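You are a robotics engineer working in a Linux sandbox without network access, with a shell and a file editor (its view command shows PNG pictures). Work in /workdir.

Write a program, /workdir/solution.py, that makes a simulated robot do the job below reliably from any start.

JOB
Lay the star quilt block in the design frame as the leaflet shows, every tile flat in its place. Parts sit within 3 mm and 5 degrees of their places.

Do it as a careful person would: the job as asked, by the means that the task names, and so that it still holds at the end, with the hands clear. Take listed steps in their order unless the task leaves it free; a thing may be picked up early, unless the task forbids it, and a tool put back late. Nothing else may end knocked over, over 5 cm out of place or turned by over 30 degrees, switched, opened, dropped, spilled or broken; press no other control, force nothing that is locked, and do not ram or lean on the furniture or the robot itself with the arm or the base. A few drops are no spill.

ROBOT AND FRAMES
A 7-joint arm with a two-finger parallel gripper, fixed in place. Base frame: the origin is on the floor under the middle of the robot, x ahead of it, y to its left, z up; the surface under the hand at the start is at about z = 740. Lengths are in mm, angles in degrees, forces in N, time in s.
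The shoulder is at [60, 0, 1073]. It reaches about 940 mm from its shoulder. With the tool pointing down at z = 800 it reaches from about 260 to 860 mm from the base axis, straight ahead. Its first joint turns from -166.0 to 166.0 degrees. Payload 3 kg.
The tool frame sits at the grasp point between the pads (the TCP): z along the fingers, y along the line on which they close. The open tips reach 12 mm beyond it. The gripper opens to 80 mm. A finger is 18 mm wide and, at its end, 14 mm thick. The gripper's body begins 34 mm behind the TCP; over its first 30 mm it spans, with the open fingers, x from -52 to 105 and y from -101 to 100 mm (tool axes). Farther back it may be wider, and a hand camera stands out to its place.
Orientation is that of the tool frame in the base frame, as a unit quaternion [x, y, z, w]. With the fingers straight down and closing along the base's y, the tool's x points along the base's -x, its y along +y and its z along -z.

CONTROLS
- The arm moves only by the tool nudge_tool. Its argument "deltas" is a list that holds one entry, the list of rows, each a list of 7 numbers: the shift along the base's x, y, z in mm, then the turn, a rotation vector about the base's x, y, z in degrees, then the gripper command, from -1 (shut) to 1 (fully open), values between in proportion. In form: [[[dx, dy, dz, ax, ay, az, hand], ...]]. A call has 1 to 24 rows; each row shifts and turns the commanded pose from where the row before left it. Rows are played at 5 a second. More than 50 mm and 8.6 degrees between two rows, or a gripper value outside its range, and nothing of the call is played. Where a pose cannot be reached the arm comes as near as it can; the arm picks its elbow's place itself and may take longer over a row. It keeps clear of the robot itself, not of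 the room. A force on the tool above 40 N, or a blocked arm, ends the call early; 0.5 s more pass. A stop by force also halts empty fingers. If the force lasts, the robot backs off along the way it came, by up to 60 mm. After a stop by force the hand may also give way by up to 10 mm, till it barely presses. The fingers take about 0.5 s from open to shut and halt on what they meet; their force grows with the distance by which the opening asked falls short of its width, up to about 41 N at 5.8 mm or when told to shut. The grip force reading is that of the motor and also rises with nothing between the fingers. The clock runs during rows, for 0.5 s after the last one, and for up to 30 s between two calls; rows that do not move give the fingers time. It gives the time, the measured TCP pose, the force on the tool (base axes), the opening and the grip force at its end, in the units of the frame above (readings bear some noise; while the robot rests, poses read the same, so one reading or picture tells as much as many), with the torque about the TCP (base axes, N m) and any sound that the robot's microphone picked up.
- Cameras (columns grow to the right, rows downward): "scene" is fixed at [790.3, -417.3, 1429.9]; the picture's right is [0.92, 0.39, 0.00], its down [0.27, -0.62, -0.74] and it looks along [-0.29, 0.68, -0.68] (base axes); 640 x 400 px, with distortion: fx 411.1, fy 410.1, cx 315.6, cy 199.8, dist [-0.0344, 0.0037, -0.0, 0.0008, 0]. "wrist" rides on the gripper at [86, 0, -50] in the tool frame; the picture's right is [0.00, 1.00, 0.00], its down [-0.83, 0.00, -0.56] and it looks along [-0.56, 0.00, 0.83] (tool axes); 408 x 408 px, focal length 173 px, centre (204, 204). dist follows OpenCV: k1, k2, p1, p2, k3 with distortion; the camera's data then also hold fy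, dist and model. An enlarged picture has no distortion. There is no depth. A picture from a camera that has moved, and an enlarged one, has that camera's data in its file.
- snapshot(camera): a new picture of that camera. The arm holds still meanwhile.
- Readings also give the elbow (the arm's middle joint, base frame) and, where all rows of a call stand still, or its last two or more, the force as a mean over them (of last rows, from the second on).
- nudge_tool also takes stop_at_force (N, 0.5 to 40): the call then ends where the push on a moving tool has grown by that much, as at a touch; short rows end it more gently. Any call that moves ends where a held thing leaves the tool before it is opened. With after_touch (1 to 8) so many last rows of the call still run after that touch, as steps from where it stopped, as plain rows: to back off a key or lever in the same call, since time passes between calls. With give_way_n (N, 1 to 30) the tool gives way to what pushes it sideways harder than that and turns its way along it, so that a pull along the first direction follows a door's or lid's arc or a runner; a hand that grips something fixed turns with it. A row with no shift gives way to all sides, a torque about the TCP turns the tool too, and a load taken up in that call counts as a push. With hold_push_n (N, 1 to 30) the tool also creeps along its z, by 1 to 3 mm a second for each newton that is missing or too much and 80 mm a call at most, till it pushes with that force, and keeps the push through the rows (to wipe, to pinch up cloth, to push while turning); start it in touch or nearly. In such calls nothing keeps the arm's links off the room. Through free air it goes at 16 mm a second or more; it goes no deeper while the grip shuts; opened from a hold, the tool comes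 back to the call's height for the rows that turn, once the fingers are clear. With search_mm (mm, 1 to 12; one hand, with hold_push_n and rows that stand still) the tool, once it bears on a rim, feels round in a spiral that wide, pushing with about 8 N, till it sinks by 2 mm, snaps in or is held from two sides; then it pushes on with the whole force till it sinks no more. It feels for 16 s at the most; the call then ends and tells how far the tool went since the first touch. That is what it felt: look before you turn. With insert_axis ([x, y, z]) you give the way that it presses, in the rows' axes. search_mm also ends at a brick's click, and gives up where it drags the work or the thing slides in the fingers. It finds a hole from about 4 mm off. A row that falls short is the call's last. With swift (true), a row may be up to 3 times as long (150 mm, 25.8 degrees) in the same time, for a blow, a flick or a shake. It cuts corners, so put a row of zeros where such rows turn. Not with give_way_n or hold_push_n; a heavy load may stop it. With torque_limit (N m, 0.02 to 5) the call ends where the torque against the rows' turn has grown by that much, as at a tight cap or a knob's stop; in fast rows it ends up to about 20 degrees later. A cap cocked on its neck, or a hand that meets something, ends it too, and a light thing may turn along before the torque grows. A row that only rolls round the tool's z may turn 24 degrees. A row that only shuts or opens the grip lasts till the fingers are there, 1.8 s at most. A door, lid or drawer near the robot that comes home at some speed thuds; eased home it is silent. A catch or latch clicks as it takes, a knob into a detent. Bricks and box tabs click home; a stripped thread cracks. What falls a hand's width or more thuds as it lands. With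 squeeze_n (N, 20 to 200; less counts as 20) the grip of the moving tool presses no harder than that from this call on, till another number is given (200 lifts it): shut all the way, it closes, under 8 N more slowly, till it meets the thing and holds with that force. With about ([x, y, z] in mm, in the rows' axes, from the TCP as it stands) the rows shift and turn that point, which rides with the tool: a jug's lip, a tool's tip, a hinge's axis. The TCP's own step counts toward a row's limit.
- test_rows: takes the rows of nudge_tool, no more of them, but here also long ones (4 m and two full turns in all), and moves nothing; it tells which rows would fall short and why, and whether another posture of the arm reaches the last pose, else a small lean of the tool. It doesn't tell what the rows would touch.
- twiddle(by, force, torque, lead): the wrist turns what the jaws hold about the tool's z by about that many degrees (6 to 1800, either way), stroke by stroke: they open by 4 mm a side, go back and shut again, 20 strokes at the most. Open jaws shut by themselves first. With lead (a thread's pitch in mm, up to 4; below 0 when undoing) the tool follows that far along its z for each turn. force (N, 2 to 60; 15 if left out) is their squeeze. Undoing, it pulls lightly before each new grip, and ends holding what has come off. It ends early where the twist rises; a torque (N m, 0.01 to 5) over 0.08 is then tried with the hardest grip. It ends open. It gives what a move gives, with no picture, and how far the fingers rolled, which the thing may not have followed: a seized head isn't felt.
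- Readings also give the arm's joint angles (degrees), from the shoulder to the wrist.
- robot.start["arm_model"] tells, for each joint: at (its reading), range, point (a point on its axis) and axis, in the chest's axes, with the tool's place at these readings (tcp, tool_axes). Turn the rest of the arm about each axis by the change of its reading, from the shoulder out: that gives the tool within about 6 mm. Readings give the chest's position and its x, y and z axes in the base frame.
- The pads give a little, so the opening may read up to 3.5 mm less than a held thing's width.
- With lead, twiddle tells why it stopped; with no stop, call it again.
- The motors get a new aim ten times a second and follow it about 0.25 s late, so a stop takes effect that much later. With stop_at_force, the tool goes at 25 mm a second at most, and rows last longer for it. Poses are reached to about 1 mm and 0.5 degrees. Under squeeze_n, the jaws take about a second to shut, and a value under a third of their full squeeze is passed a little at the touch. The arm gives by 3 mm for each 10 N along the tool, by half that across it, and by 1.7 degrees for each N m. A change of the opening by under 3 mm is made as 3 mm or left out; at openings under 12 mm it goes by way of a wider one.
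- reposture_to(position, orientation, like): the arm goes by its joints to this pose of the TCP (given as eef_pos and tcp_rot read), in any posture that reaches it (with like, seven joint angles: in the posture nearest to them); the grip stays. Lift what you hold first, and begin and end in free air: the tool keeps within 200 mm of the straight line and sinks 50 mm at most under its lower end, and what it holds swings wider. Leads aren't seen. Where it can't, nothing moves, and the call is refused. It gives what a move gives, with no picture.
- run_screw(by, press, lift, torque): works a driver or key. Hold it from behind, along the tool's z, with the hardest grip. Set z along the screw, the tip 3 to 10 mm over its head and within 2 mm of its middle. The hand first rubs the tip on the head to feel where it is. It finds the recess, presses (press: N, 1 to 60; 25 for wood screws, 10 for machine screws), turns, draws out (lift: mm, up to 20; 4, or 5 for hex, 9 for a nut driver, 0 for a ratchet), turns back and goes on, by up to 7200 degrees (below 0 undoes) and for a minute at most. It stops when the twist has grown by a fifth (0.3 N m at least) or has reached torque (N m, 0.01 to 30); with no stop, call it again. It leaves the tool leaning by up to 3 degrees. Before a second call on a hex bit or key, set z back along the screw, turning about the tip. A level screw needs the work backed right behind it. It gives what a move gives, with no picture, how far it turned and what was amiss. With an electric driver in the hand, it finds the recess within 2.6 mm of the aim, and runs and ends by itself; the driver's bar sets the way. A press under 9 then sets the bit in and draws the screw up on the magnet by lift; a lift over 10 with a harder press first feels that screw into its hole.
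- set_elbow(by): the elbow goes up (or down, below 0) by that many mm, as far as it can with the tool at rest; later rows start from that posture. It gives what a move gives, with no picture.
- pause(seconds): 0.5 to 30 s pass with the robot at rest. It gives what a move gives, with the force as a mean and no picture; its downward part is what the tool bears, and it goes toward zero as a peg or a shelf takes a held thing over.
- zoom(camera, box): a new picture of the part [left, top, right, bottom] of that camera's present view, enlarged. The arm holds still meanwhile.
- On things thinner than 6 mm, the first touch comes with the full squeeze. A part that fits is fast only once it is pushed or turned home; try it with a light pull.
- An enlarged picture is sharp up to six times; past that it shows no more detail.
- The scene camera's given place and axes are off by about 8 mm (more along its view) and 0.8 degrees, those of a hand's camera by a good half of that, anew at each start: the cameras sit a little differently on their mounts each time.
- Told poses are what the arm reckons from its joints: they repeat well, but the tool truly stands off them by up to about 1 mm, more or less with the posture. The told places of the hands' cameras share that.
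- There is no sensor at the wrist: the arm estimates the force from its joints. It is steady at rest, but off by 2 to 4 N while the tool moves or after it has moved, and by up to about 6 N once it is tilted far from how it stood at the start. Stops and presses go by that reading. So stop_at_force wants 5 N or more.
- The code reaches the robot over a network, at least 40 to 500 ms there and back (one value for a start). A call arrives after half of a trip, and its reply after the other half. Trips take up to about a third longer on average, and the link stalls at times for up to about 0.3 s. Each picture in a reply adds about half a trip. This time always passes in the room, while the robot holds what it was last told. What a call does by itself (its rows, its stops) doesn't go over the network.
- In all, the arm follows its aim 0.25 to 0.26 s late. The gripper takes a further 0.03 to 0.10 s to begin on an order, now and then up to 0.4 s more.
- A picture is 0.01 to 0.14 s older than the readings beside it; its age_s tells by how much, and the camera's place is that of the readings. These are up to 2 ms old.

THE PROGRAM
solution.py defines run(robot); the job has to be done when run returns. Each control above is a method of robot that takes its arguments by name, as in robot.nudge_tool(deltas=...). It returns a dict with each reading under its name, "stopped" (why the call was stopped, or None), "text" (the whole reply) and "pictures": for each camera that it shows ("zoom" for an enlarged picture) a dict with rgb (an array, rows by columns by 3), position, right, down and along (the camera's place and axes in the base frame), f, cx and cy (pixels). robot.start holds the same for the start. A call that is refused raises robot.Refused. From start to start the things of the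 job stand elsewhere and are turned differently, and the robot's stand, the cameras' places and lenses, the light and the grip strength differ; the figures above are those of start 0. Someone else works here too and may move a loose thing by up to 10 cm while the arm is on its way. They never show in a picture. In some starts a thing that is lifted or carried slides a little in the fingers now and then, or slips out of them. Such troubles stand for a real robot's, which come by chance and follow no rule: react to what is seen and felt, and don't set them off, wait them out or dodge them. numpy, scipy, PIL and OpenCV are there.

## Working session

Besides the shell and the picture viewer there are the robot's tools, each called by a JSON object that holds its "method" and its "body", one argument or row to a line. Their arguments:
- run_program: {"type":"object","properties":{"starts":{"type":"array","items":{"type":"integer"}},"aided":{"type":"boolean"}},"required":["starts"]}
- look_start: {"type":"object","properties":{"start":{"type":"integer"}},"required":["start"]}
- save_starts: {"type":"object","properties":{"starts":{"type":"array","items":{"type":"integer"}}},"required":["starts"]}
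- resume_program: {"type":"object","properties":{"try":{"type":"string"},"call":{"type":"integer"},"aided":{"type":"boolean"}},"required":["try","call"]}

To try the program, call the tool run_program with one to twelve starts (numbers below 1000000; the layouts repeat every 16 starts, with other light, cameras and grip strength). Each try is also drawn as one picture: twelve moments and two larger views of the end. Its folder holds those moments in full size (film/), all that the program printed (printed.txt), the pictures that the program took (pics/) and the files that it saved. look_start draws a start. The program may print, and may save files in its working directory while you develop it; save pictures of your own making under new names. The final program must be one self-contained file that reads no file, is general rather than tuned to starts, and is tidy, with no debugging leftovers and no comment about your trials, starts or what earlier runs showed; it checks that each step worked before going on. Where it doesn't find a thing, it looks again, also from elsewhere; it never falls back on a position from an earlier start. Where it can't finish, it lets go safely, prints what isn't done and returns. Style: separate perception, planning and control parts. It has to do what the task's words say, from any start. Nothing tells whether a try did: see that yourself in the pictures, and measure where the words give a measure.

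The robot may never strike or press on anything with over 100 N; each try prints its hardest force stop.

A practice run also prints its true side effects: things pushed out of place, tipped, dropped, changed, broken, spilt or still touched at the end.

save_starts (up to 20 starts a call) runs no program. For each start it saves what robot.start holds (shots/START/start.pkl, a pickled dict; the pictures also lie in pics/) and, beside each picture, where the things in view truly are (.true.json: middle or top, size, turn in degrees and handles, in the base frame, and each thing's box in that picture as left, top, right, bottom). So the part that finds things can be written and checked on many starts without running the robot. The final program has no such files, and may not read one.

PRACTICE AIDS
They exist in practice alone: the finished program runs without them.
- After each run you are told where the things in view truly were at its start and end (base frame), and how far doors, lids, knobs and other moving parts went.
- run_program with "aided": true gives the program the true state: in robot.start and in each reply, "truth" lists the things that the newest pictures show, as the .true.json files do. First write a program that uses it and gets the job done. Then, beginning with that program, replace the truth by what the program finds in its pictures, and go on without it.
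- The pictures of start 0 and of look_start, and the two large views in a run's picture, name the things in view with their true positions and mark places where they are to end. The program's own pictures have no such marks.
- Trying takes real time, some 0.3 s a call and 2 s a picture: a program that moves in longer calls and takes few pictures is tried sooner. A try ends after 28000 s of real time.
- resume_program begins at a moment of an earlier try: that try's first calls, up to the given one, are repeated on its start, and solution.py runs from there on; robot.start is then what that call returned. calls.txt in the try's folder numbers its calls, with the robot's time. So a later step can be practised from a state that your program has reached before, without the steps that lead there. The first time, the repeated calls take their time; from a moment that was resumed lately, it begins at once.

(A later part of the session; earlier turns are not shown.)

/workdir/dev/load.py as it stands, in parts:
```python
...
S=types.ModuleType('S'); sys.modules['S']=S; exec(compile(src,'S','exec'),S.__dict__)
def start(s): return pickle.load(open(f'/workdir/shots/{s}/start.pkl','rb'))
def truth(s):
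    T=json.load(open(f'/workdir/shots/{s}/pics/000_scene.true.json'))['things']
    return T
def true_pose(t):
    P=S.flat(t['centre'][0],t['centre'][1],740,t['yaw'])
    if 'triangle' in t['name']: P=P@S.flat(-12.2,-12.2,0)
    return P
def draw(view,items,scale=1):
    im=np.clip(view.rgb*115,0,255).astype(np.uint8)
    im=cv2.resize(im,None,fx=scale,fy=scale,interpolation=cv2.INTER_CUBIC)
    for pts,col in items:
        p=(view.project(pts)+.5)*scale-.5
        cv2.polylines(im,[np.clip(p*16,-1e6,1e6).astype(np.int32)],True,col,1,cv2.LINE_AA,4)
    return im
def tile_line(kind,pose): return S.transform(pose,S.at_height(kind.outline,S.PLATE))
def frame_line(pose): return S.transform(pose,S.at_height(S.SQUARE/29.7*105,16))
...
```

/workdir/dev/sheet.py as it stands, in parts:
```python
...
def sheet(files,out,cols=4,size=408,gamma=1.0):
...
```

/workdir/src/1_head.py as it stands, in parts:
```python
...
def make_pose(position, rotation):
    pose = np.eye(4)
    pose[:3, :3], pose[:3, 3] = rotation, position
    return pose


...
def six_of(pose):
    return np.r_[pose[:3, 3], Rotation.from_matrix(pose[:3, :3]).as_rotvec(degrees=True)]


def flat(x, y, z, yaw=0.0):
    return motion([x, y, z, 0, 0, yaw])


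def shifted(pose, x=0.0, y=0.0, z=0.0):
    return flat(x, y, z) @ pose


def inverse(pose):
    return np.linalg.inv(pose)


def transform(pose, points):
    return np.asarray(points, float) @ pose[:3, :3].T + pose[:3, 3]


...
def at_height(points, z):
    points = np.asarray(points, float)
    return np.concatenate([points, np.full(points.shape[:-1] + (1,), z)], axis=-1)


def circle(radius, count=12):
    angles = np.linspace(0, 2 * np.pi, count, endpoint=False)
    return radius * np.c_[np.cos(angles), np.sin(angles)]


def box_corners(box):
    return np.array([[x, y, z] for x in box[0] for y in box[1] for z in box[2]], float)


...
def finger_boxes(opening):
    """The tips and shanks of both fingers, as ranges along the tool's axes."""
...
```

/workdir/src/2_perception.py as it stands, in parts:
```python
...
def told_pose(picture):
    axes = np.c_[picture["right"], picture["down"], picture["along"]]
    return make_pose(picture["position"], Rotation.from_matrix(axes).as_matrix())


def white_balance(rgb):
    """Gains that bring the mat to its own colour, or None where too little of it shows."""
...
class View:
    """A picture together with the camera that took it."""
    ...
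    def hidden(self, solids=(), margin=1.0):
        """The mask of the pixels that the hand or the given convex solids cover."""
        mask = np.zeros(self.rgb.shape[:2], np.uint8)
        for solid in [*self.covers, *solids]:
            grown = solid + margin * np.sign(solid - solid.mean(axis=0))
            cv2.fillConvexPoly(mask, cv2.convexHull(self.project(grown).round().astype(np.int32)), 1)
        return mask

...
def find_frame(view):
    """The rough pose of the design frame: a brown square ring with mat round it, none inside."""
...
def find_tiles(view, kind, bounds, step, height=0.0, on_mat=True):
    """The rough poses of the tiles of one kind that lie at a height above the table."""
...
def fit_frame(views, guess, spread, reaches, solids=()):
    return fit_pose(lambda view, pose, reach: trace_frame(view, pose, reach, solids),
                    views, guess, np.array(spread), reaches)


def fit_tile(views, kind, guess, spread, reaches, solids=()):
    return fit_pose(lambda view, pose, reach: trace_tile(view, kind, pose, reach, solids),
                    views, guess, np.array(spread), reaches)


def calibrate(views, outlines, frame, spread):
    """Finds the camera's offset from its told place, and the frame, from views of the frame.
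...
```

```bash
cd /workdir; cat dev/base.py dev/load.py dev/t_coarse.py dev/sheet.py; cat solution.py
```

```text
import numpy as np, pickle, time
from scipy.spatial.transform import Rotation as Rot
from PIL import Image
def toolR(yaw,tilt=0):
    # yaw: heading of tool x; tilt>0 leans the fingers toward tool x
    R=Rot.from_euler('z',yaw,degrees=True).as_matrix()@np.diag([1,-1,-1.])
    return R@Rot.from_euler('y',tilt,degrees=True).as_matrix()
class A:
    def __init__(s,robot):
        s.r=robot; s.last=robot.start; s.hand=1; s.log=[]
    @property
    def p(s): return np.array(s.last['eef_pos'])
    @property
    def R(s): return Rot.from_quat(s.last['tcp_rot']).as_matrix()
    def rows(s,p,R,step=45,ast=8,turn=None):
        d=np.array(p)-s.p; w=Rot.from_matrix(R@s.R.T).as_rotvec(degrees=True)
        n=int(max(1,np.ceil(np.linalg.norm(d)/step),np.ceil(np.linalg.norm(w)/ast)))
        return [list(d/n)+list(w/n)+[s.hand]]*n
    def go(s,p,R=None,hand=None,step=45,**k):
        if hand is not None: s.hand=hand
        rows=s.rows(p,s.R if R is None else R,step)
        for i in range(0,len(rows),24):
            t=time.time()
            s.last=s.r.nudge_tool(deltas=[rows[i:i+24]],**k)
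        print('go',np.round(p,1),'->',s.last['eef_pos'],s.last['tcp_rot'],s.last['stopped'],s.last['wrist_force'],s.last['grip_width'],s.last['joint angles'],s.last['clock'],list(s.last.get('pictures',{})),round(time.time()-t,2))
        return s.last
    def shot(s,name,box=None,cam='wrist'):
        t=time.time()
        r=s.r.zoom(camera=cam,box=box) if box else s.r.snapshot(camera=cam)
        c=r['pictures']['zoom' if box else cam]
        Image.fromarray(c['rgb']).save(name+'.png')
        s.log.append(dict(name=name,cam=c,p=s.p,R=s.R,truth=r.get('truth')))
        pickle.dump(s.log,open('log.pkl','wb'))
        print('shot',name,c['rgb'].shape,c['f'],c['cx'],c['cy'],c['position'],round(time.time()-t,2),[k for k in r])
        return c
import sys,types,pickle,json,time,numpy as np,cv2,glob
from PIL import Image
from sheet import sheet
np.set_printoptions(precision=2,suppress=True,linewidth=170)
src=''.join(open(f).read() for f in sorted(glob.glob('/workdir/src/[0-9]_*.py')))
S=types.ModuleType('S'); sys.modules['S']=S; exec(compile(src,'S','exec'),S.__dict__)
def start(s): return pickle.load(open(f'/workdir/shots/{s}/start.pkl','rb'))
def truth(s):
    T=json.load(open(f'/workdir/shots/{s}/pics/000_scene.true.json'))['things']
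    return T
def true_pose(t):
    P=S.flat(t['centre'][0],t['centre'][1],740,t['yaw'])
    if 'triangle' in t['name']: P=P@S.flat(-12.2,-12.2,0)
    return P
def draw(view,items,scale=1):
    im=np.clip(view.rgb*115,0,255).astype(np.uint8)
    im=cv2.resize(im,None,fx=scale,fy=scale,interpolation=cv2.INTER_CUBIC)
    for pts,col in items:
        p=(view.project(pts)+.5)*scale-.5
        cv2.polylines(im,[np.clip(p*16,-1e6,1e6).astype(np.int32)],True,col,1,cv2.LINE_AA,4)
    return im
def tile_line(kind,pose): return S.transform(pose,S.at_height(kind.outline,S.PLATE))
def frame_line(pose): return S.transform(pose,S.at_height(S.SQUARE/29.7*105,16))
def leaf_line(pose): return S.transform(S.leaflet_face(pose),[[-210,0,0],[210,0,0],[210,297,0],[-210,297,0]])
from load import *
ims=[]
for s in range(16):
    d=start(s); pic=d['pictures']['scene']; T=truth(s)
    tool=S.make_pose(d['eef_pos'],S.Rotation.from_quat(d['tcp_rot']).as_matrix()); v=S.View(pic,np.eye(4),S.white_balance(pic['rgb']),tool,[S.transform(tool,S.box_corners(b)) for b in [((-20,20),(-75,75),(-40,22)),((-45,45),(-112,112),(-130,-26))]])
    t0=time.time(); F=S.find_frame(v); t1=time.time()
    Ft=true_pose(T[0])
    corr,fit=S.calibrate([v],[F],Ft,np.array([8,8,12,.8,.8,.8,.3,.3,.3])); v.correction=corr
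    t2=time.time(); Ls=S.find_leaflet(v,Ft); t3=time.time()
    rd=[S.read_diagram(v,L) for L in Ls]; t4=time.time()
    print(s,'frame err',S.six_of(S.inverse(Ft)@F)[:2],S.six_of(corr),fit.count,round(fit.share,2),'leaf',[(S.six_of(L)[[0,1,5]],r) for L,r in zip(Ls[:1],rd)])
    items=[(frame_line(Ft),(255,0,255))]+[(leaf_line(L),(255,0,255) if r else (0,0,255)) for L,r in zip(Ls,rd)]
    b=v.mat_bounds(40)
    for k in S.STEPS:
        out=[]
        for P in S.find_tiles(v,k,b,3.0):
            c=[true_pose(t) for t in T if t['name'].startswith(k.name)]; c=min(c,key=lambda q:S.apart(q,P))
            ring=v.sample(v.colours['mat'],S.transform(P,S.at_height(k.outline*1.5,4))).mean()
            out.append(f'{ring:.1f}/{S.apart(c,P):.0f}/{S.wrap(S.yaw_of(P)-S.yaw_of(c),k.period):.0f}')
            items.append((tile_line(k,P),(0,255,255)))
        print('  ',k.name,*out,end='')
    print('\n   times',np.diff([t0,t1,t2,t3,t4,time.time()]))
    ims.append(draw(v,items))
Image.fromarray(np.vstack([np.hstack(ims[i:i+3]) for i in (0,3,6)])).save('/tmp/a.png')
Image.fromarray(np.vstack([np.hstack(ims[i:i+3]) for i in (9,12,13)])).save('/tmp/b.png')
import sys
from PIL import Image
def sheet(files,out,cols=4,size=408,gamma=1.0):
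    rows=(len(files)+cols-1)//cols
    W=Image.new('RGB',(cols*size,rows*size))
    for i,f in enumerate(files):
        im=(Image.open(f) if isinstance(f,str) else Image.fromarray(f)).convert('RGB')
        s=size/max(im.size); im=im.resize((int(im.size[0]*s),int(im.size[1]*s)),Image.LANCZOS)
        if gamma!=1: im=im.point(lambda v:255*(v/255)**gamma)
        W.paste(im,((i%cols)*size,(i//cols)*size))
    W.save(out)
if __name__=='__main__':
    sheet(sys.argv[5:],sys.argv[1],int(sys.argv[2]),int(sys.argv[3]),float(sys.argv[4]))
import numpy as np, pickle, time
from scipy.spatial.transform import Rotation as Rot
from PIL import Image
def toolR(yaw,tilt=0):
    # yaw: heading of tool x; tilt>0 leans the fingers toward tool x
    R=Rot.from_euler('z',yaw,degrees=True).as_matrix()@np.diag([1,-1,-1.])
    return R@Rot.from_euler('y',tilt,degrees=True).as_matrix()
class A:
    def __init__(s,robot):
        s.r=robot; s.last=robot.start; s.hand=1; s.log=[]
    @property
    def p(s): return np.array(s.last['eef_pos'])
    @property
    def R(s): return Rot.from_quat(s.last['tcp_rot']).as_matrix()
    def rows(s,p,R,step=45,ast=8,turn=None):
        d=np.array(p)-s.p; w=Rot.from_matrix(R@s.R.T).as_rotvec(degrees=True)
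        n=int(max(1,np.ceil(np.linalg.norm(d)/step),np.ceil(np.linalg.norm(w)/ast)))
        return [list(d/n)+list(w/n)+[s.hand]]*n
    def go(s,p,R=None,hand=None,step=45,**k):
        if hand is not None: s.hand=hand
        rows=s.rows(p,s.R if R is None else R,step)
        for i in range(0,len(rows),24):
            t=time.time()
            s.last=s.r.nudge_tool(deltas=[rows[i:i+24]],**k)
        print('go',np.round(p,1),'->',s.last['eef_pos'],s.last['tcp_rot'],s.last['stopped'],s.last['wrist_force'],s.last['grip_width'],s.last['joint angles'],s.last['clock'],list(s.last.get('pictures',{})),round(time.time()-t,2))
        return s.last
    def shot(s,name,box=None,cam='wrist'):
        t=time.time()
        r=s.r.zoom(camera=cam,box=box) if box else s.r.snapshot(camera=cam)
        c=r['pictures']['zoom' if box else cam]
        Image.fromarray(c['rgb']).save(name+'.png')
        s.log.append(dict(name=name,cam=c,p=s.p,R=s.R,truth=r.get('truth')))
        pickle.dump(s.log,open('log.pkl','wb'))
        print('shot',name,c['rgb'].shape,c['f'],c['cx'],c['cy'],c['position'],round(time.time()-t,2),[k for k in r])
        return c
import os
def proj(c,P):
    d=np.array(P)-c['position']
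    z=d@c['along']
    return c['cx']+c['f']*(d@c['right'])/z, c['cy']+c['f']*(d@c['down'])/z
def run(robot):
    t0=time.time(); print('start',t0,os.getcwd(),os.path.exists('/workdir/shots'))
    a=A(robot)
    tr=robot.start['truth']
    F=np.array(tr[0]['centre']); fy=tr[0]['yaw']
    az=np.degrees(np.arctan2(F[1],F[0]-60))
    base=fy+90*np.round((az+180-fy)/90)
    def at(yaw,tilt,look,dist):
        R=toolR(yaw,tilt); al=R@np.array([-.56,0,.83])
        return np.array(look)-al*dist-R@np.array([86,0,-50]),R
    def box(P,h):
        c=dict(position=a.p+a.R@[86,0,-50],right=a.R@[0,1,0],down=a.R@[-.83,0,-.56],along=a.R@[-.56,0,.83],f=173.3,cx=204,cy=204)
        u,v=proj(c,P); u=np.clip(u,h,408-h); v=np.clip(v,h,408-h)
        return [int(u)-h,int(v)-h,int(u)+h,int(v)+h]
    Rf=Rot.from_euler('z',base,degrees=True).as_matrix()
    k=0
    for yaw,z in [(-80,900),(-40,880),(0,870),(45,880),(90,900)]:
        a.go([F[0],F[1],z],toolR(base+yaw))
        a.shot(f'c{k}'); k+=1
    a.shot('scene',cam='scene')
    a.go([F[0],F[1],870],toolR(base))
    for i,(lx,ly,z) in enumerate([(-30,31,775),(-30,92,775),(0,0,800)]):
        a.go(F*[1,1,0]+Rf@[lx,ly,z],toolR(base))
        a.shot(f'd{i}')
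        a.shot(f'd{i}a',box(F+Rf@[-92,ly,0],34))
        a.shot(f'd{i}b',box(F+Rf@[31,31,0],34))
        a.shot(f'd{i}c',box(F+Rf@[-31,ly,0],34))
        a.shot(f'd{i}d',box(F+Rf@[92,92,0],50))
    print('fine steps')
    for d in [(0,0,0),(0.3,0,0),(0.3,0,0),(-0.3,0,0),(-0.3,0,0),(0,0.5,0),(0,-0.5,0),(0,0,-5),(0,0,5)]:
        p=a.p; a.last=robot.nudge_tool(deltas=[[list(d)+[0,0,0,1]]]); print(d,np.round(a.p-p,2),a.last['tcp_rot'],a.last['clock'])
    for tilt in (0,10,20,30,35,40,45):
        for r in (790,800,830,860,880,890):
            u=np.array([np.cos(np.radians(az-35)),np.sin(np.radians(az-35)),0])
            P=np.array([60,0,762])+u*r
            w=Rot.from_matrix(toolR(az-35,tilt)@toolR(az-35).T).as_rotvec(degrees=True)
            rows=[[0,0,60,0,0,az-35+360-base,1],list(P-a.p-[0,0,60])+list(w)+[1]]
            print(tilt,r,robot.test_rows(deltas=[rows])['text'])
    print('end',time.time()-t0)
```

View /workdir/start0/pics/000_scene.png

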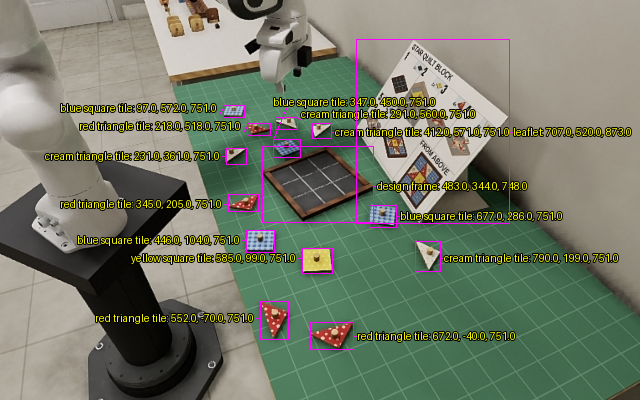

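```bash
cd /workdir; python3 - <<'E'
import pickle,numpy as np
for f in ['runs/004_start0/log.pkl','runs/005_start0/log.pkl']:
    L=pickle.load(open(f,'rb'))
    for e in L: print(e['name'],np.round(e['p'],1),e['cam']['rgb'].shape,round(e['cam']['f'],1),[k for k in e['cam'] if k not in('rgb',)][:12] if e is L[0] else '')
d=pickle.load(open('shots/0/start.pkl','rb'))
print({k:v for k,v in d.items() if k not in('pictures','text')})
print(d['text'])
print({k:v for k,v in d['pictures']['wrist'].items() if k!='rgb'})
E
cat runs/004_start0/printed.txt | cut -c1-260; nproc
```

```text
f0 [483.  345.  860.3] (408, 408, 3) 173.3 ['position', 'right', 'down', 'along', 'f', 'cx', 'cy', 'age_s']
f0z [483.  345.  860.3] (408, 408, 3) 339.9 
f0full [483.  345.  860.3] (408, 408, 3) 173.3 
f1 [483.3 343.2 789.2] (408, 408, 3) 173.3 
f1z [483.3 343.2 789.2] (408, 408, 3) 245.5 
t2a [369.5 205.9 789.8] (408, 408, 3) 505.0 
t2b [406.  204.5 774.6] (408, 408, 3) 353.5 
t2c [343.7 205.3 800.1] (408, 408, 3) 441.9 
t1a [610.3  99.1 789.9] (408, 408, 3) 505.0 
t1b [644.9  99.6 775.6] (408, 408, 3) 353.5 
t1c [584.6  98.3 800.2] (408, 408, 3) 441.9 
g0 [585.3  99.7 763.2] (408, 408, 3) 353.5 
g1 [584.8  99.6 762.9] (408, 408, 3) 353.5 
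g2 [585.   99.2 802.9] (408, 408, 3) 353.5 
c0 [483.1 344.2 900.1] (408, 408, 3) 173.3 ['position', 'right', 'down', 'along', 'f', 'cx', 'cy', 'age_s']
c1 [483.1 343.9 880. ] (408, 408, 3) 173.3 
c2 [482.4 343.7 869.6] (408, 408, 3) 173.3 
c3 [483.4 344.3 880.3] (408, 408, 3) 173.3 
c4 [483.  343.7 899.8] (408, 408, 3) 173.3 
scene [483.  343.7 899.8] (400, 640, 3) 411.1 
d0 [524.9 351.1 775. ] (408, 408, 3) 173.3 
d0a [524.9 351.1 775. ] (408, 408, 3) 1039.8 
d0b [524.9 351.1 775. ] (408, 408, 3) 1039.8 
d0c [524.9 351.1 775. ] (408, 408, 3) 1039.8 
d0d [524.9 351.1 775. ] (408, 408, 3) 707.0 
d1 [575.5 315.5 774.6] (408, 408, 3) 173.3 
d1a [575.5 315.5 774.6] (408, 408, 3) 1039.8 
d1b [575.5 315.5 774.6] (408, 408, 3) 1039.8 
d1c [575.5 315.5 774.6] (408, 408, 3) 1039.8 
d1d [575.5 315.5 774.6] (408, 408, 3) 707.0 
d2 [482.6 343.9 800.9] (408, 408, 3) 173.3 
d2a [482.6 343.9 800.9] (408, 408, 3) 1039.8 
d2b [482.6 343.9 800.9] (408, 408, 3) 1039.8 
d2c [482.6 343.9 800.9] (408, 408, 3) 1039.8 
d2d [482.6 343.9 800.9] (408, 408, 3) 707.0 
{'stopped': None, 'clock': 0.0, 'eef_pos': [390.0, 402.3, 989.3], 'tcp_rot': [0.001, 1.0, 0.0, 0.0], 'wrist_force': [0.0, 0.0, 0.0], 'wrist_torque': [0.0, 0.0, 0.0], 'grip_width': 80.1, 'finger_force': 0.0, 'joint angles': [50.5, 1.2, 0.2, 130.0, 0.0, 48.8, 50.7], 'elbow': [116.9, 69.1, 1387.1], 'chest position': [-0.1, -0.2, 1073.2], 'chest axes': [[1.0, -0.0002, 0.0], [0.0002, 1.0, 0.0], [0.0, 0.0, 1.0]], 'arm_model': {'at': [50.47, 1.2, 0.18, 130.01, 0.04, 48.8, 50.74], 'range': [[-164.0, 164.0], [-99.0, 99.0], [-164.0, 164.0], [6.0, 174.0], [-164.0, 164.0], [-33.0, 179.0], [-209.0, 119.0]], 'point': [[60.0, 0.0, 0.0], [60.0, 0.0, 0.0], [64.2, 5.1, 315.9], [116.5, 68.9, 314.2], [334.1, 334.3, 123.3], [334.1, 334.3, 123.3], [389.9, 402.3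, 16.3]], 'axis': [[0.0, 0.0, 1.0], [-0.7712, 0.6365, 0.0], [0.0133, 0.0161, 0.9998], [-0.7733, 0.6341, 0.0001], [0.477, 0.5818, -0.6588], [-0.773, 0.6344, 0.0006], [-0.0005, 0.0003, -1.0]], 'slides': [False, False, False, False, False, False, False], 'tcp': [389.9, 402.4, -83.7], 'tool_axes': [[-1.0, 0.002, 0.0005], [0.002, 1.0, 0.0003], [-0.0005, 0.0003, -1.0]]}}
clock: 0.0
eef_pos: [390.0, 402.3, 989.3]
tcp_rot: [0.001, 1.0, 0.0, 0.0]
wrist_force: [0.0, 0.0, 0.0]
wrist_torque: [0.0, 0.0, 0.0]
grip_width: 80.1
finger_force: 0.0
joint angles: [50.5, 1.2, 0.2, 130.0, 0.0, 48.8, 50.7]
elbow: [116.9, 69.1, 1387.1]
chest position: [-0.1, -0.2, 1073.2]
chest axes: [[1.0, -0.0002, 0.0], [0.0002, 1.0, 0.0], [0.0, 0.0, 1.0]]
{'position': array([ 303.9,  401.9, 1040.3]), 'right': array([ 0.0034,  1.    , -0.001 ]), 'down': array([ 0.827 , -0.0022,  0.5622]), 'along': array([ 0.5622, -0.0027, -0.827 ]), 'f': 173.3, 'cx': 204.0, 'cy': 204.0, 'age_s': 0.035}
go [483. 344. 860.] -> [483.0, 345.0, 860.3] [-0.464, 0.886, 0.0, -0.002] None [-0.2, 0.5, -1.0] 80.1 [38.1, 18.9, 1.1, 128.1, -0.5, 33.2, -15.8] 2.0 [] 10.58
clock: 2.0
eef_pos: [483.0, 345.0, 860.3]
tcp_rot: [-0.464, 0.886, 0.0, -0.002]
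wrist_force: [-0.2, 0.5, -1.0]
wrist_torque: [-0.29, 0.07, -0.17]
grip_width: 80.1
finger_force: 0.1
joint angles: [38.1, 18.9, 1.1, 128.1, -0.5, 33.2, -15.8]
elbow: [201.0, 112.9, 1344.9]
joints allow a turn about the tool's z of: [170.0, -230.0]
chest position: [-0.1, -0.2, 1073.2]
chest axes: [[1.0, 0.0, 0.0], [0.0, 1.0, 0.0], [0.0, 0.0, 1.0]]
shot f0 (408, 408, 3) 173.3 204.0 204.0 [434.1 273.2 911.5] 1.6 ['stopped', 'text', 'taken', 'truth', 'pictures']
shot f0z (408, 408, 3) 339.9 204.0 204.0 [433.8 273.1 911.3] 2.25 ['stopped', 'text', '1.96 times; it has an f, cx and cy of its own', 'truth', 'pictures']
shot f0full (408, 408, 3) 173.3 204.0 204.0 [433.6 273.5 911.4] 1.87 ['stopped', 'text', '1.00 times; it has an f, cx and cy of its own', 'truth', 'pictures']
go [483. 344. 790.] -> [483.3, 343.2, 789.2] [-0.458, 0.889, -0.001, 0.001] None [-0.4, 0.7, -1.0] 80.1 [38.2, 28.4, 0.7, 127.2, -1.3, 24.4, -14.4] 3.5 [] 5.61
shot f1 (408, 408, 3) 173.3 204.0 204.0 [432.6 272.1 840.5] 1.68 ['stopped', 'text', 'taken', 'truth', 'pictures']
shot f1z (408, 408, 3) 245.5 204.0 204.0 [432.7 272.2 840.7] 1.96 ['stopped', 'text', '1.42 times; it has an f, cx and cy of its own', 'truth', 'pictures']
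go [483. 344. 860.] -> [481.9, 343.3, 860.8] [-0.458, 0.889, -0.001, 0.002] None [0.0, 2.0, -1.7] 80.1 [37.7, 18.6, 1.4, 128.7, -1.1, 32.6, -14.5] 4.8 [] 5.93
go [345. 205. 860.] -> [345.4, 204.7, 859.8] [0.002, 1.0, 0.002, 0.002] None [0.6, 2.3, -2.4] 80.1 [39.0, -6.1, -3.6, 165.3, -0.7, 20.4, 36.3] 6.8 [] 11.15
go [370. 205. 790.] -> [369.5, 205.9, 789.8] [-0.005, 1.0, 0.001, -0.002] None [-0.5, 1.6, -0.2] 80.1 [36.8, 12.0, -2.2, 159.6, 4.5, 8.5, 29.6] 7.8 [] 6.46
shot t2a (408, 408, 3) 505.0 204.0 204.0 [283.7 204.  841.1] 1.44 ['stopped', 'text', '2.91 times; it has an f, cx and cy of its own', 'truth', 'pictures']
go [405. 205. 775.] -> [406.0, 204.5, 774.6] [0.002, 1.0, -0.003, 0.0] None [-0.6, -0.4, -2.5] 80.1 [35.0, 17.8, -3.2, 153.5, 4.2, 8.9, 28.0] 8.7 [] 5.0
shot t2b (408, 408, 3) 353.5 204.0 265.2 [319.6 204.6 825.5] 1.46 ['stopped', 'text', '2.04 times; it has an f, cx and cy of its own', 'truth', 'pictures']
go [345. 205. 800.] -> [343.7, 205.3, 800.1] [0.002, 1.0, 0.001, 0.001] None [-0.4, 1.2, -1.9] 31.8 [40.0, 7.8, -3.2, 163.9, 3.5, 8.2, 33.5] 9.9 [] 4.6
shot t2c (408, 408, 3) 441.9 204.0 102.0 [258.  204.6 851.4] 1.5 ['stopped', 'text', '2.55 times; it has an f, cx and cy of its own', 'truth', 'pictures']
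go [585.  99. 860.] -> [586.2, 98.6, 860.5] [-0.003, 1.0, -0.002, -0.003] None [-2.8, 1.8, -1.8] 31.8 [23.5, 18.1, -12.5, 130.1, 6.8, 32.7, 5.5] 12.0 [] 10.21
go [610.  99. 790.] -> [610.3, 99.1, 789.9] [0.001, 1.0, 0.003, -0.001] None [-0.3, 0.8, -0.9] 31.8 [20.2, 30.3, -9.2, 124.0, 11.2, 26.5, 2.4] 13.0 [] 6.15
shot t1a (408, 408, 3) 505.0 204.0 204.0 [523.8  98.5 840.8] 1.57 ['stopped', 'text', '2.91 times; it has an f, cx and cy of its own', 'truth', 'pictures']
go [645.  99. 775.] -> [644.9, 99.6, 775.6] [0.001, 1.0, -0.001, 0.001] None [0.1, 0.5, -2.6] 31.8 [19.2, 36.1, -9.0, 116.1, 10.8, 28.5, 2.5] 13.9 [] 4.81
shot t1b (408, 408, 3) 353.5 204.0 265.2 [558.5  98.9 825.9] 1.34 ['stopped', 'text', '2.04 times; it has an f, cx and cy of its own', 'truth', 'pictures']
go [585.  99. 800.] -> [584.6, 98.3, 800.2] [0.001, 1.0, -0.001, 0.004] None [0.3, 1.5, -1.5] 31.8 [21.6, 26.0, -9.8, 129.9, 10.1, 24.3, 3.7] 15.1 [] 5.99
shot t1c (408, 408, 3) 441.9 204.0 102.0 [498.1  98.  850.4] 1.34 ['stopped', 'text', '2.55 times; it has an f, cx and cy of its own', 'truth', 'pictures']
go [585.  99. 763.] -> [585.3, 99.7, 763.2] [0.001, 1.0, -0.001, 0.003] None [0.0, 0.2, -1.3] 31.8 [20.2, 31.6, -8.0, 128.1, 11.5, 20.7, 2.7] 16.1 [] 4.89
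shot g0 (408, 408, 3) 353.5 204.0 81.6 [498.7  99.3 813.7] 1.45 ['stopped', 'text', '2.04 times; it has an f, cx and cy of its own', 'truth', 'pictures']
go [585.3  99.7 763.2] -> [584.8, 99.6, 762.9] [0.001, 1.0, -0.001, 0.002] None [0.5, 0.2, -1.4] 11.9 [20.2, 31.6, -8.0, 128.2, 11.5, 20.7, 2.7] 17.2 [] 7.0
clock: 17.2
eef_pos: [584.8, 99.6, 762.9]
tcp_rot: [0.001, 1.0, -0.001, 0.002]
wrist_force: [0.5, 0.2, -1.4]
mean force: [0.49, 0.22, -1.4]
wrist_torque: [-0.34, -0.15, 0.02]
grip_width: 11.9
finger_force: 40.8
joint angles: [20.2, 31.6, -8.0, 128.2, 11.5, 20.7, 2.7]
elbow: [284.9, 70.2, 1299.1]
joints allow a turn about the tool's z of: [150.0, -260.0]
chest position: [-0.1, -0.2, 1073.2]
chest axes: [[1.0, 0.0, 0.0], [0.0, 1.0, 0.0], [0.0, 0.0, 1.0]]
shot g1 (408, 408, 3) 353.5 204.0 81.6 [498.6  99.3 813.5] 2.37 ['stopped', 'text', '2.04 times; it has an f, cx and cy of its own', 'truth', 'pictures']
go [584.8  99.6 802.9] -> [585.0, 99.2, 802.9] [0.001, 1.0, -0.001, 0.003] None [-1.8, 0.5, -0.5] 11.9 [21.5, 25.7, -9.8, 129.8, 9.7, 24.9, 4.0] 18.2 [] 6.92
shot g2 (408, 408, 3) 353.5 204.0 81.6 [498.7  98.8 853.4] 1.56 ['stopped', 'text', '2.04 times; it has an f, cx and cy of its own', 'truth', 'pictures']
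go [585.   99.2 757.9] -> [585.4, 99.8, 762.9] [0.001, 1.0, -0.001, 0.003] stopped in row 1: the force on the tool changed by as much as was asked; the commanded pose now lies on the row's line, as far along as the tool got [0.4, -0.3, -0.2] 11.9 [20.0, 31.6, 
clock: 21.0
eef_pos: [585.4, 99.8, 762.9]
tcp_rot: [0.001, 1.0, -0.001, 0.003]
wrist_force: [0.4, -0.3, -0.2]
wrist_torque: [-0.27, -0.05, -0.01]
grip_width: 11.9
finger_force: 41.4
joint angles: [20.0, 31.6, -7.9, 128.1, 11.3, 20.7, 2.8]
elbow: [284.9, 70.2, 1299.2]
joints allow a turn about the tool's z of: [150.0, -260.0]
chest position: [-0.1, -0.2, 1073.2]
chest axes: [[1.0, 0.0, 0.0], [0.0, 1.0, 0.0], [0.0, 0.0, 1.0]]
stopped in row 1: the force on the tool changed by as much as was asked; the commanded pose now lies on the row's line, as far along as the tool got
go [585.4  99.8 762.9] -> [585.4, 99.8, 762.9] [0.001, 1.0, -0.001, 0.003] None [0.2, -0.2, -0.2] 31.8 [20.0, 31.6, -7.8, 128.1, 11.3, 20.7, 2.8] 22.0 [] 6.23
go [585.4  99.8 842.9] -> [584.8, 99.2, 842.8] [0.001, 1.0, -0.001, 0.003] None [-0.9, 0.6, -3.4] 31.8 [22.4, 20.1, -11.1, 130.7, 7.4, 29.6, 5.6] 23.1 [] 6.17
{'stopped': None, 'text': 'would fall short: row 1 (row 1: the arm is stretched; short by 123.0 mm and 0.0 degrees; no clear posture reaches the last pose from here)', 'would fall short': 'row 1 (row 1: the arm is stretched; short by 123.0 mm and 0.0 degrees; 
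2
```

```bash
cd /workdir/dev; cat > t_fine.py <<'E'
from load import *
def hand(opening): return S.finger_boxes(opening)+[((-30,24),(-105,105),(-60,-34))]
def mk(e,d,corr,gains,opening):
    tool0=S.make_pose(d['eef_pos'],S.Rotation.from_quat(d['tcp_rot']).as_matrix())
    mount=S.inverse(tool0)@S.told_pose(d['pictures']['wrist'])
    tool=S.told_pose(e['cam'])@S.inverse(mount)
    return S.View(e['cam'],corr,gains,tool,[S.transform(tool,S.box_corners(b)) for b in hand(opening)])
out={}
ims=[]
for s in (0,8,12,14):
    d=start(s); L=pickle.load(open(f'/workdir/runs/005_start{s}/log.pkl','rb'))
    tool0=S.make_pose(d['eef_pos'],S.Rotation.from_quat(d['tcp_rot']).as_matrix())
    print('mount',S.six_of(S.inverse(tool0)@S.told_pose(d['pictures']['wrist'])))
    g=S.white_balance(d['pictures']['wrist']['rgb'])
    print(s,g,[S.white_balance(e['cam']['rgb']) for e in L[:5]])
    Ft=true_pose(truth(s)[0])
    V=[mk(e,d,np.eye(4),S.white_balance(L[0]['cam']['rgb']),80) for e in L if e['name'] in('c0','c1','c2','c3','c4','d0','d1','d2')]
    t=time.time()
    O=[S.find_frame(v) for v in V]
    print([None if o is None else S.six_of(S.inverse(Ft)@o)[[0,1,5]] for o in O],time.time()-t)
    use=[i for i in range(5) if O[i] is not None]
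    corr,fit=S.calibrate([V[i] for i in use],[O[i] for i in use],O[use[0]],np.array([6,6,8,.6,.6,.6,20,20,5]))
    print('corr',S.six_of(corr),S.six_of(S.inverse(Ft)@fit.pose),fit.count,fit.share,time.time()-t)
    out[s]=corr
    for v in V:
        v.correction=corr
        f=S.fit_frame([v],fit.pose,(3,3,.3,.1,.1,1),(4,1.5))
        print('   ',S.six_of(S.inverse(fit.pose)@f.pose),f.count,round(f.share,2))
    for v in (V[0],V[2],V[5],V[7]):
        im=draw(v,[(frame_line(fit.pose),(255,0,255))]); m=v.hidden()>0; im[m]=im[m]*0.6+np.array([0,0,100]); ims.append(im)
pickle.dump(out,open('/tmp/corr.pkl','wb'))
sheet(ims,'/tmp/a.png',4,408)
E
python3 t_fine.py
```

```text
mount [ 86.1   -0.57 -51.   -26.74 -26.86  87.13]
0 [0.01 0.01 0.01] [array([0.01, 0.01, 0.01], dtype=float32), array([0.01, 0.01, 0.01], dtype=float32), array([0.01, 0.01, 0.01], dtype=float32), array([0.01, 0.01, 0.01], dtype=float32), array([0.01, 0.01, 0.01], dtype=float32)]
[array([ 3.28,  2.29, 89.  ]), array([-0.08,  3.6 , 89.  ]), array([-0.9 ,  3.03, 89.  ]), array([-2.21, -0.33, 89.  ]), array([-1.31, -3.36, 89.  ]), None, None, array([-1.48,  3.85, 89.  ])] 1.7850725650787354
corr [-1.32 -4.59 -1.27 -0.34 -0.3   0.58] [ 1.43 -0.58  0.    0.    0.   88.96] 789 0.9872611464968153 2.007737636566162
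    [-0.25 -0.12 -0.04 -0.14  0.01  0.01] 159 0.99
    [ 0.02  0.42  0.15  0.   -0.02  0.03] 157 1.0
    [ 0.09  0.03 -0.15  0.01 -0.   -0.02] 160 1.0
    [-0.06 -0.05 -0.04  0.02  0.1  -0.02] 156 1.0
    [ 0.18 -0.05  0.1   0.1   0.09  0.02] 160 1.0
    [ 0.59  0.56 -0.22 -0.03 -0.   -0.06] 57 1.0
    [ 0.26  0.14  0.01 -0.05 -0.   -0.03] 56 0.97
    [ 0.2   0.28 -0.24 -0.01  0.01  0.06] 115 1.0
mount [ 85.6    0.   -50.9  -26.8  -26.81  87.05]
8 [0.01 0.01 0.01] [array([0.01, 0.01, 0.01], dtype=float32), array([0.01, 0.01, 0.01], dtype=float32), array([0.01, 0.01, 0.01], dtype=float32), array([0.01, 0.01, 0.01], dtype=float32), array([0.01, 0.01, 0.01], dtype=float32)]
[array([-1.36,  2.85, 92.  ]), array([-1.44, -1.39, 92.  ]), array([-2.16, -2.08, 92.  ]), array([ 2.11, -0.74, 92.  ]), array([ 4.94, -0.79, 92.  ]), None, None, array([-0.72, -0.69, 92.  ])] 1.8585867881774902
corr [-1.47  1.39  5.09 -0.04 -0.18  0.35] [ 1.12  0.21  0.    0.    0.   90.26] 782 0.99375 2.095672369003296
    [ 0.04 -0.03 -0.07 -0.02  0.02 -0.01] 160 1.0
    [-0.17 -0.07  0.05  0.04 -0.    0.  ] 151 1.0
    [ 0.04  0.15 -0.08  0.   -0.02 -0.03] 159 0.99
    [-0.01  0.06  0.08 -0.02 -0.02 -0.03] 152 1.0
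    [ 0.07 -0.09  0.03  0.03  0.02  0.12] 160 1.0
    [-0.35  0.18 -0.12  0.02  0.04 -0.27] 52 1.0
    [-0.62 -0.35 -0.01  0.01  0.   -0.07] 49 1.0
    [ 0.09  0.54 -0.09 -0.06 -0.04  0.05] 108 1.0
mount [ 86.6   -0.8  -51.3  -26.67 -26.84  87.07]
12 [0.01 0.01 0.01] [array([0.01, 0.01, 0.01], dtype=float32), array([0.01, 0.01, 0.01], dtype=float32), array([0.01, 0.01, 0.01], dtype=float32), array([0.01, 0.01, 0.01], dtype=float32), array([0.01, 0.01, 0.01], dtype=float32)]
[array([ 2.45,  7.21, 90.  ]), array([-5.28,  6.1 , 90.  ]), array([-7.88,  1.71, 90.  ]), array([-7.66, -2.53, 90.  ]), array([ 1.19, -9.14, 90.  ]), None, None, None] 1.7484972476959229
corr [-8.91 -5.56 11.22 -0.02 -0.01  0.21] [ 1.34 -1.48  0.    0.    0.   90.  ] 779 0.9935483870967742 2.002782106399536
    [-0.03 -0.02  0.02 -0.09  0.05 -0.02] 160 1.0
    [-0.1   0.16 -0.08 -0.03  0.03 -0.01] 153 1.0
    [ 0.11  0.03 -0.14 -0.06 -0.01  0.01] 159 0.99
    [ 0.06  0.01  0.04 -0.01  0.05  0.03] 152 1.0
    [-0.07 -0.04  0.27  0.11  0.06 -0.  ] 160 1.0
    [-0.57  0.56 -0.02 -0.11 -0.04 -0.02] 46 1.0
    [ 0.37  0.1  -0.34  0.05 -0.06 -0.01] 86 0.98
    [ 0.06 -0.15 -0.41  0.02 -0.02  0.01] 102 1.0
mount [ 86.7    0.8  -51.   -26.81 -26.74  87.15]
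14 [0.01 0.01 0.01] [array([0.01, 0.01, 0.01], dtype=float32), array([0.01, 0.01, 0.01], dtype=float32), array([0.01, 0.01, 0.01], dtype=float32), array([0.01, 0.01, 0.01], dtype=float32), array([0.01, 0.01, 0.01], dtype=float32)]
[array([ 0.,  0., 90.]), array([-2.23,  2.01, 90.  ]), array([-4.91, -0.97, 90.  ]), array([-2.01, -2.23, 90.  ]), array([-1.34, -1.49, 90.  ]), None, None, None] 1.6917812824249268
corr [ -1.86   0.63 -10.87   0.48   0.35  -0.27] [-1.1   0.52  0.    0.    0.   90.19] 800 1.0 1.9436430931091309
    [-0.11  0.17  0.1   0.02 -0.03 -0.  ] 160 1.0
    [ 0.05 -0.21 -0.09  0.04 -0.01 -0.  ] 160 1.0
    [ 0.1  -0.01 -0.14  0.08  0.01  0.03] 158 1.0
    [-0.16  0.02  0.06 -0.   -0.02 -0.01] 160 1.0
    [ 0.03 -0.03  0.13  0.15 -0.    0.02] 160 1.0
    [ 0.16 -0.09  0.06  0.03 -0.01 -0.06] 62 0.98
    [-0.91 -0.3  -0.02  0.03  0.01 -0.01] 57 1.0
    [ 0.05 -0.02 -0.04 -0.02 -0.04  0.02] 128 0.98
```

View /tmp/a.png

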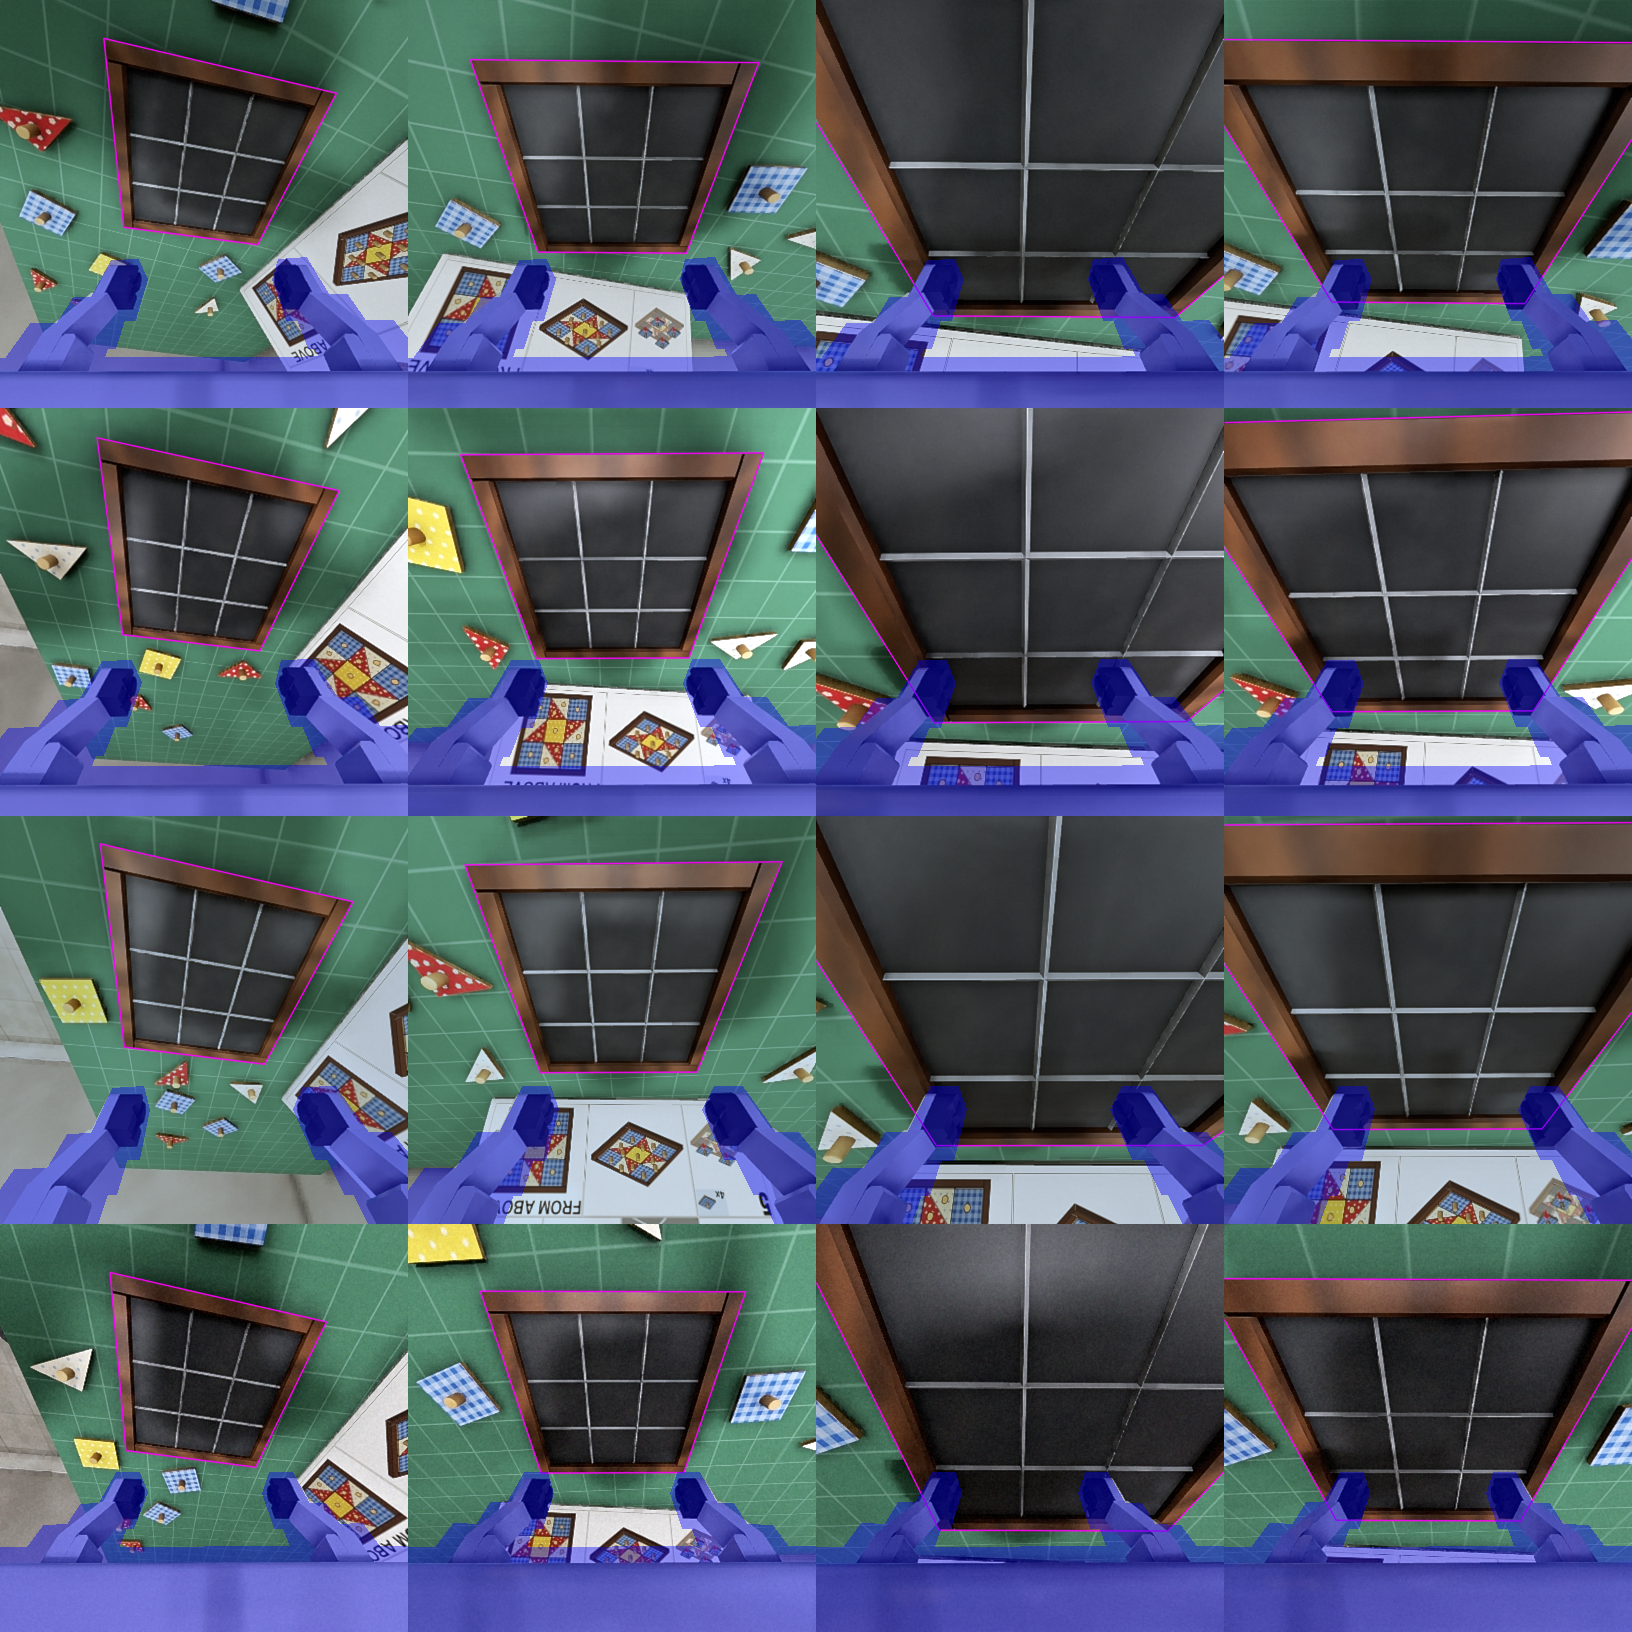

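```bash
cd /workdir/dev; cat > t_fine2.py <<'E'
from load import *
def hand(opening): return S.finger_boxes(opening)+[((-30,24),(-105,105),(-60,-34))]
def mk(e,d,corr,gains,opening):
    tool0=S.make_pose(d['eef_pos'],S.Rotation.from_quat(d['tcp_rot']).as_matrix())
    mount=S.inverse(tool0)@S.told_pose(d['pictures']['wrist'])
    tool=S.told_pose(e['cam'])@S.inverse(mount)
    return S.View(e['cam'],corr,gains,tool,[S.transform(tool,S.box_corners(b)) for b in hand(opening)])
corr=pickle.load(open('/tmp/corr.pkl','rb'))[0]
d=start(0); L=pickle.load(open('/workdir/runs/004_start0/log.pkl','rb')); T=truth(0)
g=S.white_balance(L[0]['cam']['rgb'])
ims=[]
for e in L[5:]:
    n=e['name']; op={'t2a':80,'t2b':80,'g1':12,'g2':12}.get(n,32)
    v=mk(e,d,corr,g,op); k=S.RED if n[:2]=='t2' else S.YELLOW
    Pt=true_pose(T[2 if k is S.RED else 1])
    if n=='g2': Pt=S.shifted(Pt,z=40)
    t=time.time()
    c=S.find_tiles(v,k,(Pt[:2,3]-100,Pt[:2,3]+100),2.0,height=Pt[2,3]-740)
    G=Pt@S.flat(2,-2,0,4)
    f=S.fit_tile([v],k,G,(4,4,.5,.3,.3,6),(6,2.5,1))
    f2=S.fit_tile([v],k,G,(4,4,4,6,6,6),(6,2.5,1))
    print(n,[S.six_of(S.inverse(Pt)@q)[[0,1,5]] for q in c],S.six_of(S.inverse(Pt)@f.pose),f.count,round(f.share,2),S.six_of(S.inverse(Pt)@f2.pose),f2.count,round(time.time()-t,2))
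    print('      in tool',S.six_of(S.inverse(f.pose)@v.tool)[:3])
    im=draw(v,[(tile_line(k,f.pose),(255,0,255)),(S.transform(f.pose,S.at_height(S.circle(7,24),23)),(255,0,255))]); m=v.hidden()>0; im[m]=im[m]*0.7+np.array([0,0,70]); ims.append(im)
sheet(ims,'/tmp/a.png',3,500)
E
python3 t_fine2.py
```

```text
t2a [array([0., 0., 2.])] [-0.7  -0.59 -0.29 -0.04  0.08 -0.54] 80 0.76 [-0.77 -0.74 -0.47 -0.38  0.01 -0.39] 82 0.17
      in tool [  9.16 -11.53  50.16]
t2b [array([0., 0., 2.])] [ 0.06 -0.25 -0.21 -0.06  0.14 -0.51] 81 0.77 [ 0.06 -0.26 -0.21 -0.07  0.2  -0.52] 81 0.2
      in tool [  1.47 -47.39  34.85]
t2c [array([0., 0., 2.])] [-0.85 -0.93 -0.2  -0.04 -0.04 -0.46] 79 0.75 [-0.94 -1.17 -0.43 -0.33 -0.1  -0.3 ] 81 0.16
      in tool [13.17 13.98 60.76]
t1a [array([  0.,  -0., 178.])] [ 0.42  0.25  0.34  0.09  0.08 -0.73] 139 0.87 [ 0.42  0.25  0.33  0.09  0.09 -0.74] 139 0.14
      in tool [-23.08  10.21  49.37]
t1b [array([ -1.8 ,   0.88, 178.  ])] [ 0.05  0.24  0.15  0.09  0.15 -0.74] 131 0.88 [ 0.05  0.24  0.15  0.11  0.17 -0.74] 131 0.14
      in tool [-54.27  25.1   34.81]
t1c [array([  0.,  -0., 178.])] [ 0.31  0.96  0.32  0.1   0.08 -0.74] 137 0.86 [ 0.31  0.96  0.32  0.11  0.09 -0.74] 137 0.1
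      in tool [ 0.25 -0.46 59.76]
g0 [array([   1.8 ,   -0.88, -176.  ])] [ 0.63  0.75  0.42  0.03  0.1  -0.69] 69 0.87 [ 0.63  0.75  0.43  0.03  0.1  -0.69] 69 0.1
      in tool [-0.98 -1.32 22.7 ]
g1 [array([  1.8 ,  -0.88, 178.  ])] [ 0.01  0.16  0.41  0.07  0.06 -0.71] 91 0.87 [ 0.01  0.16  0.41  0.08  0.07 -0.71] 91 0.1
      in tool [-0.29 -0.75 22.54]
g2 [array([  4.47,   0.04, 178.  ])] [ 0.05  0.77  0.22  0.15 -0.02 -0.77] 91 0.87 [ 0.05  0.77  0.22  0.17 -0.01 -0.77] 91 0.1
      in tool [-0.16 -0.78 22.65]
```

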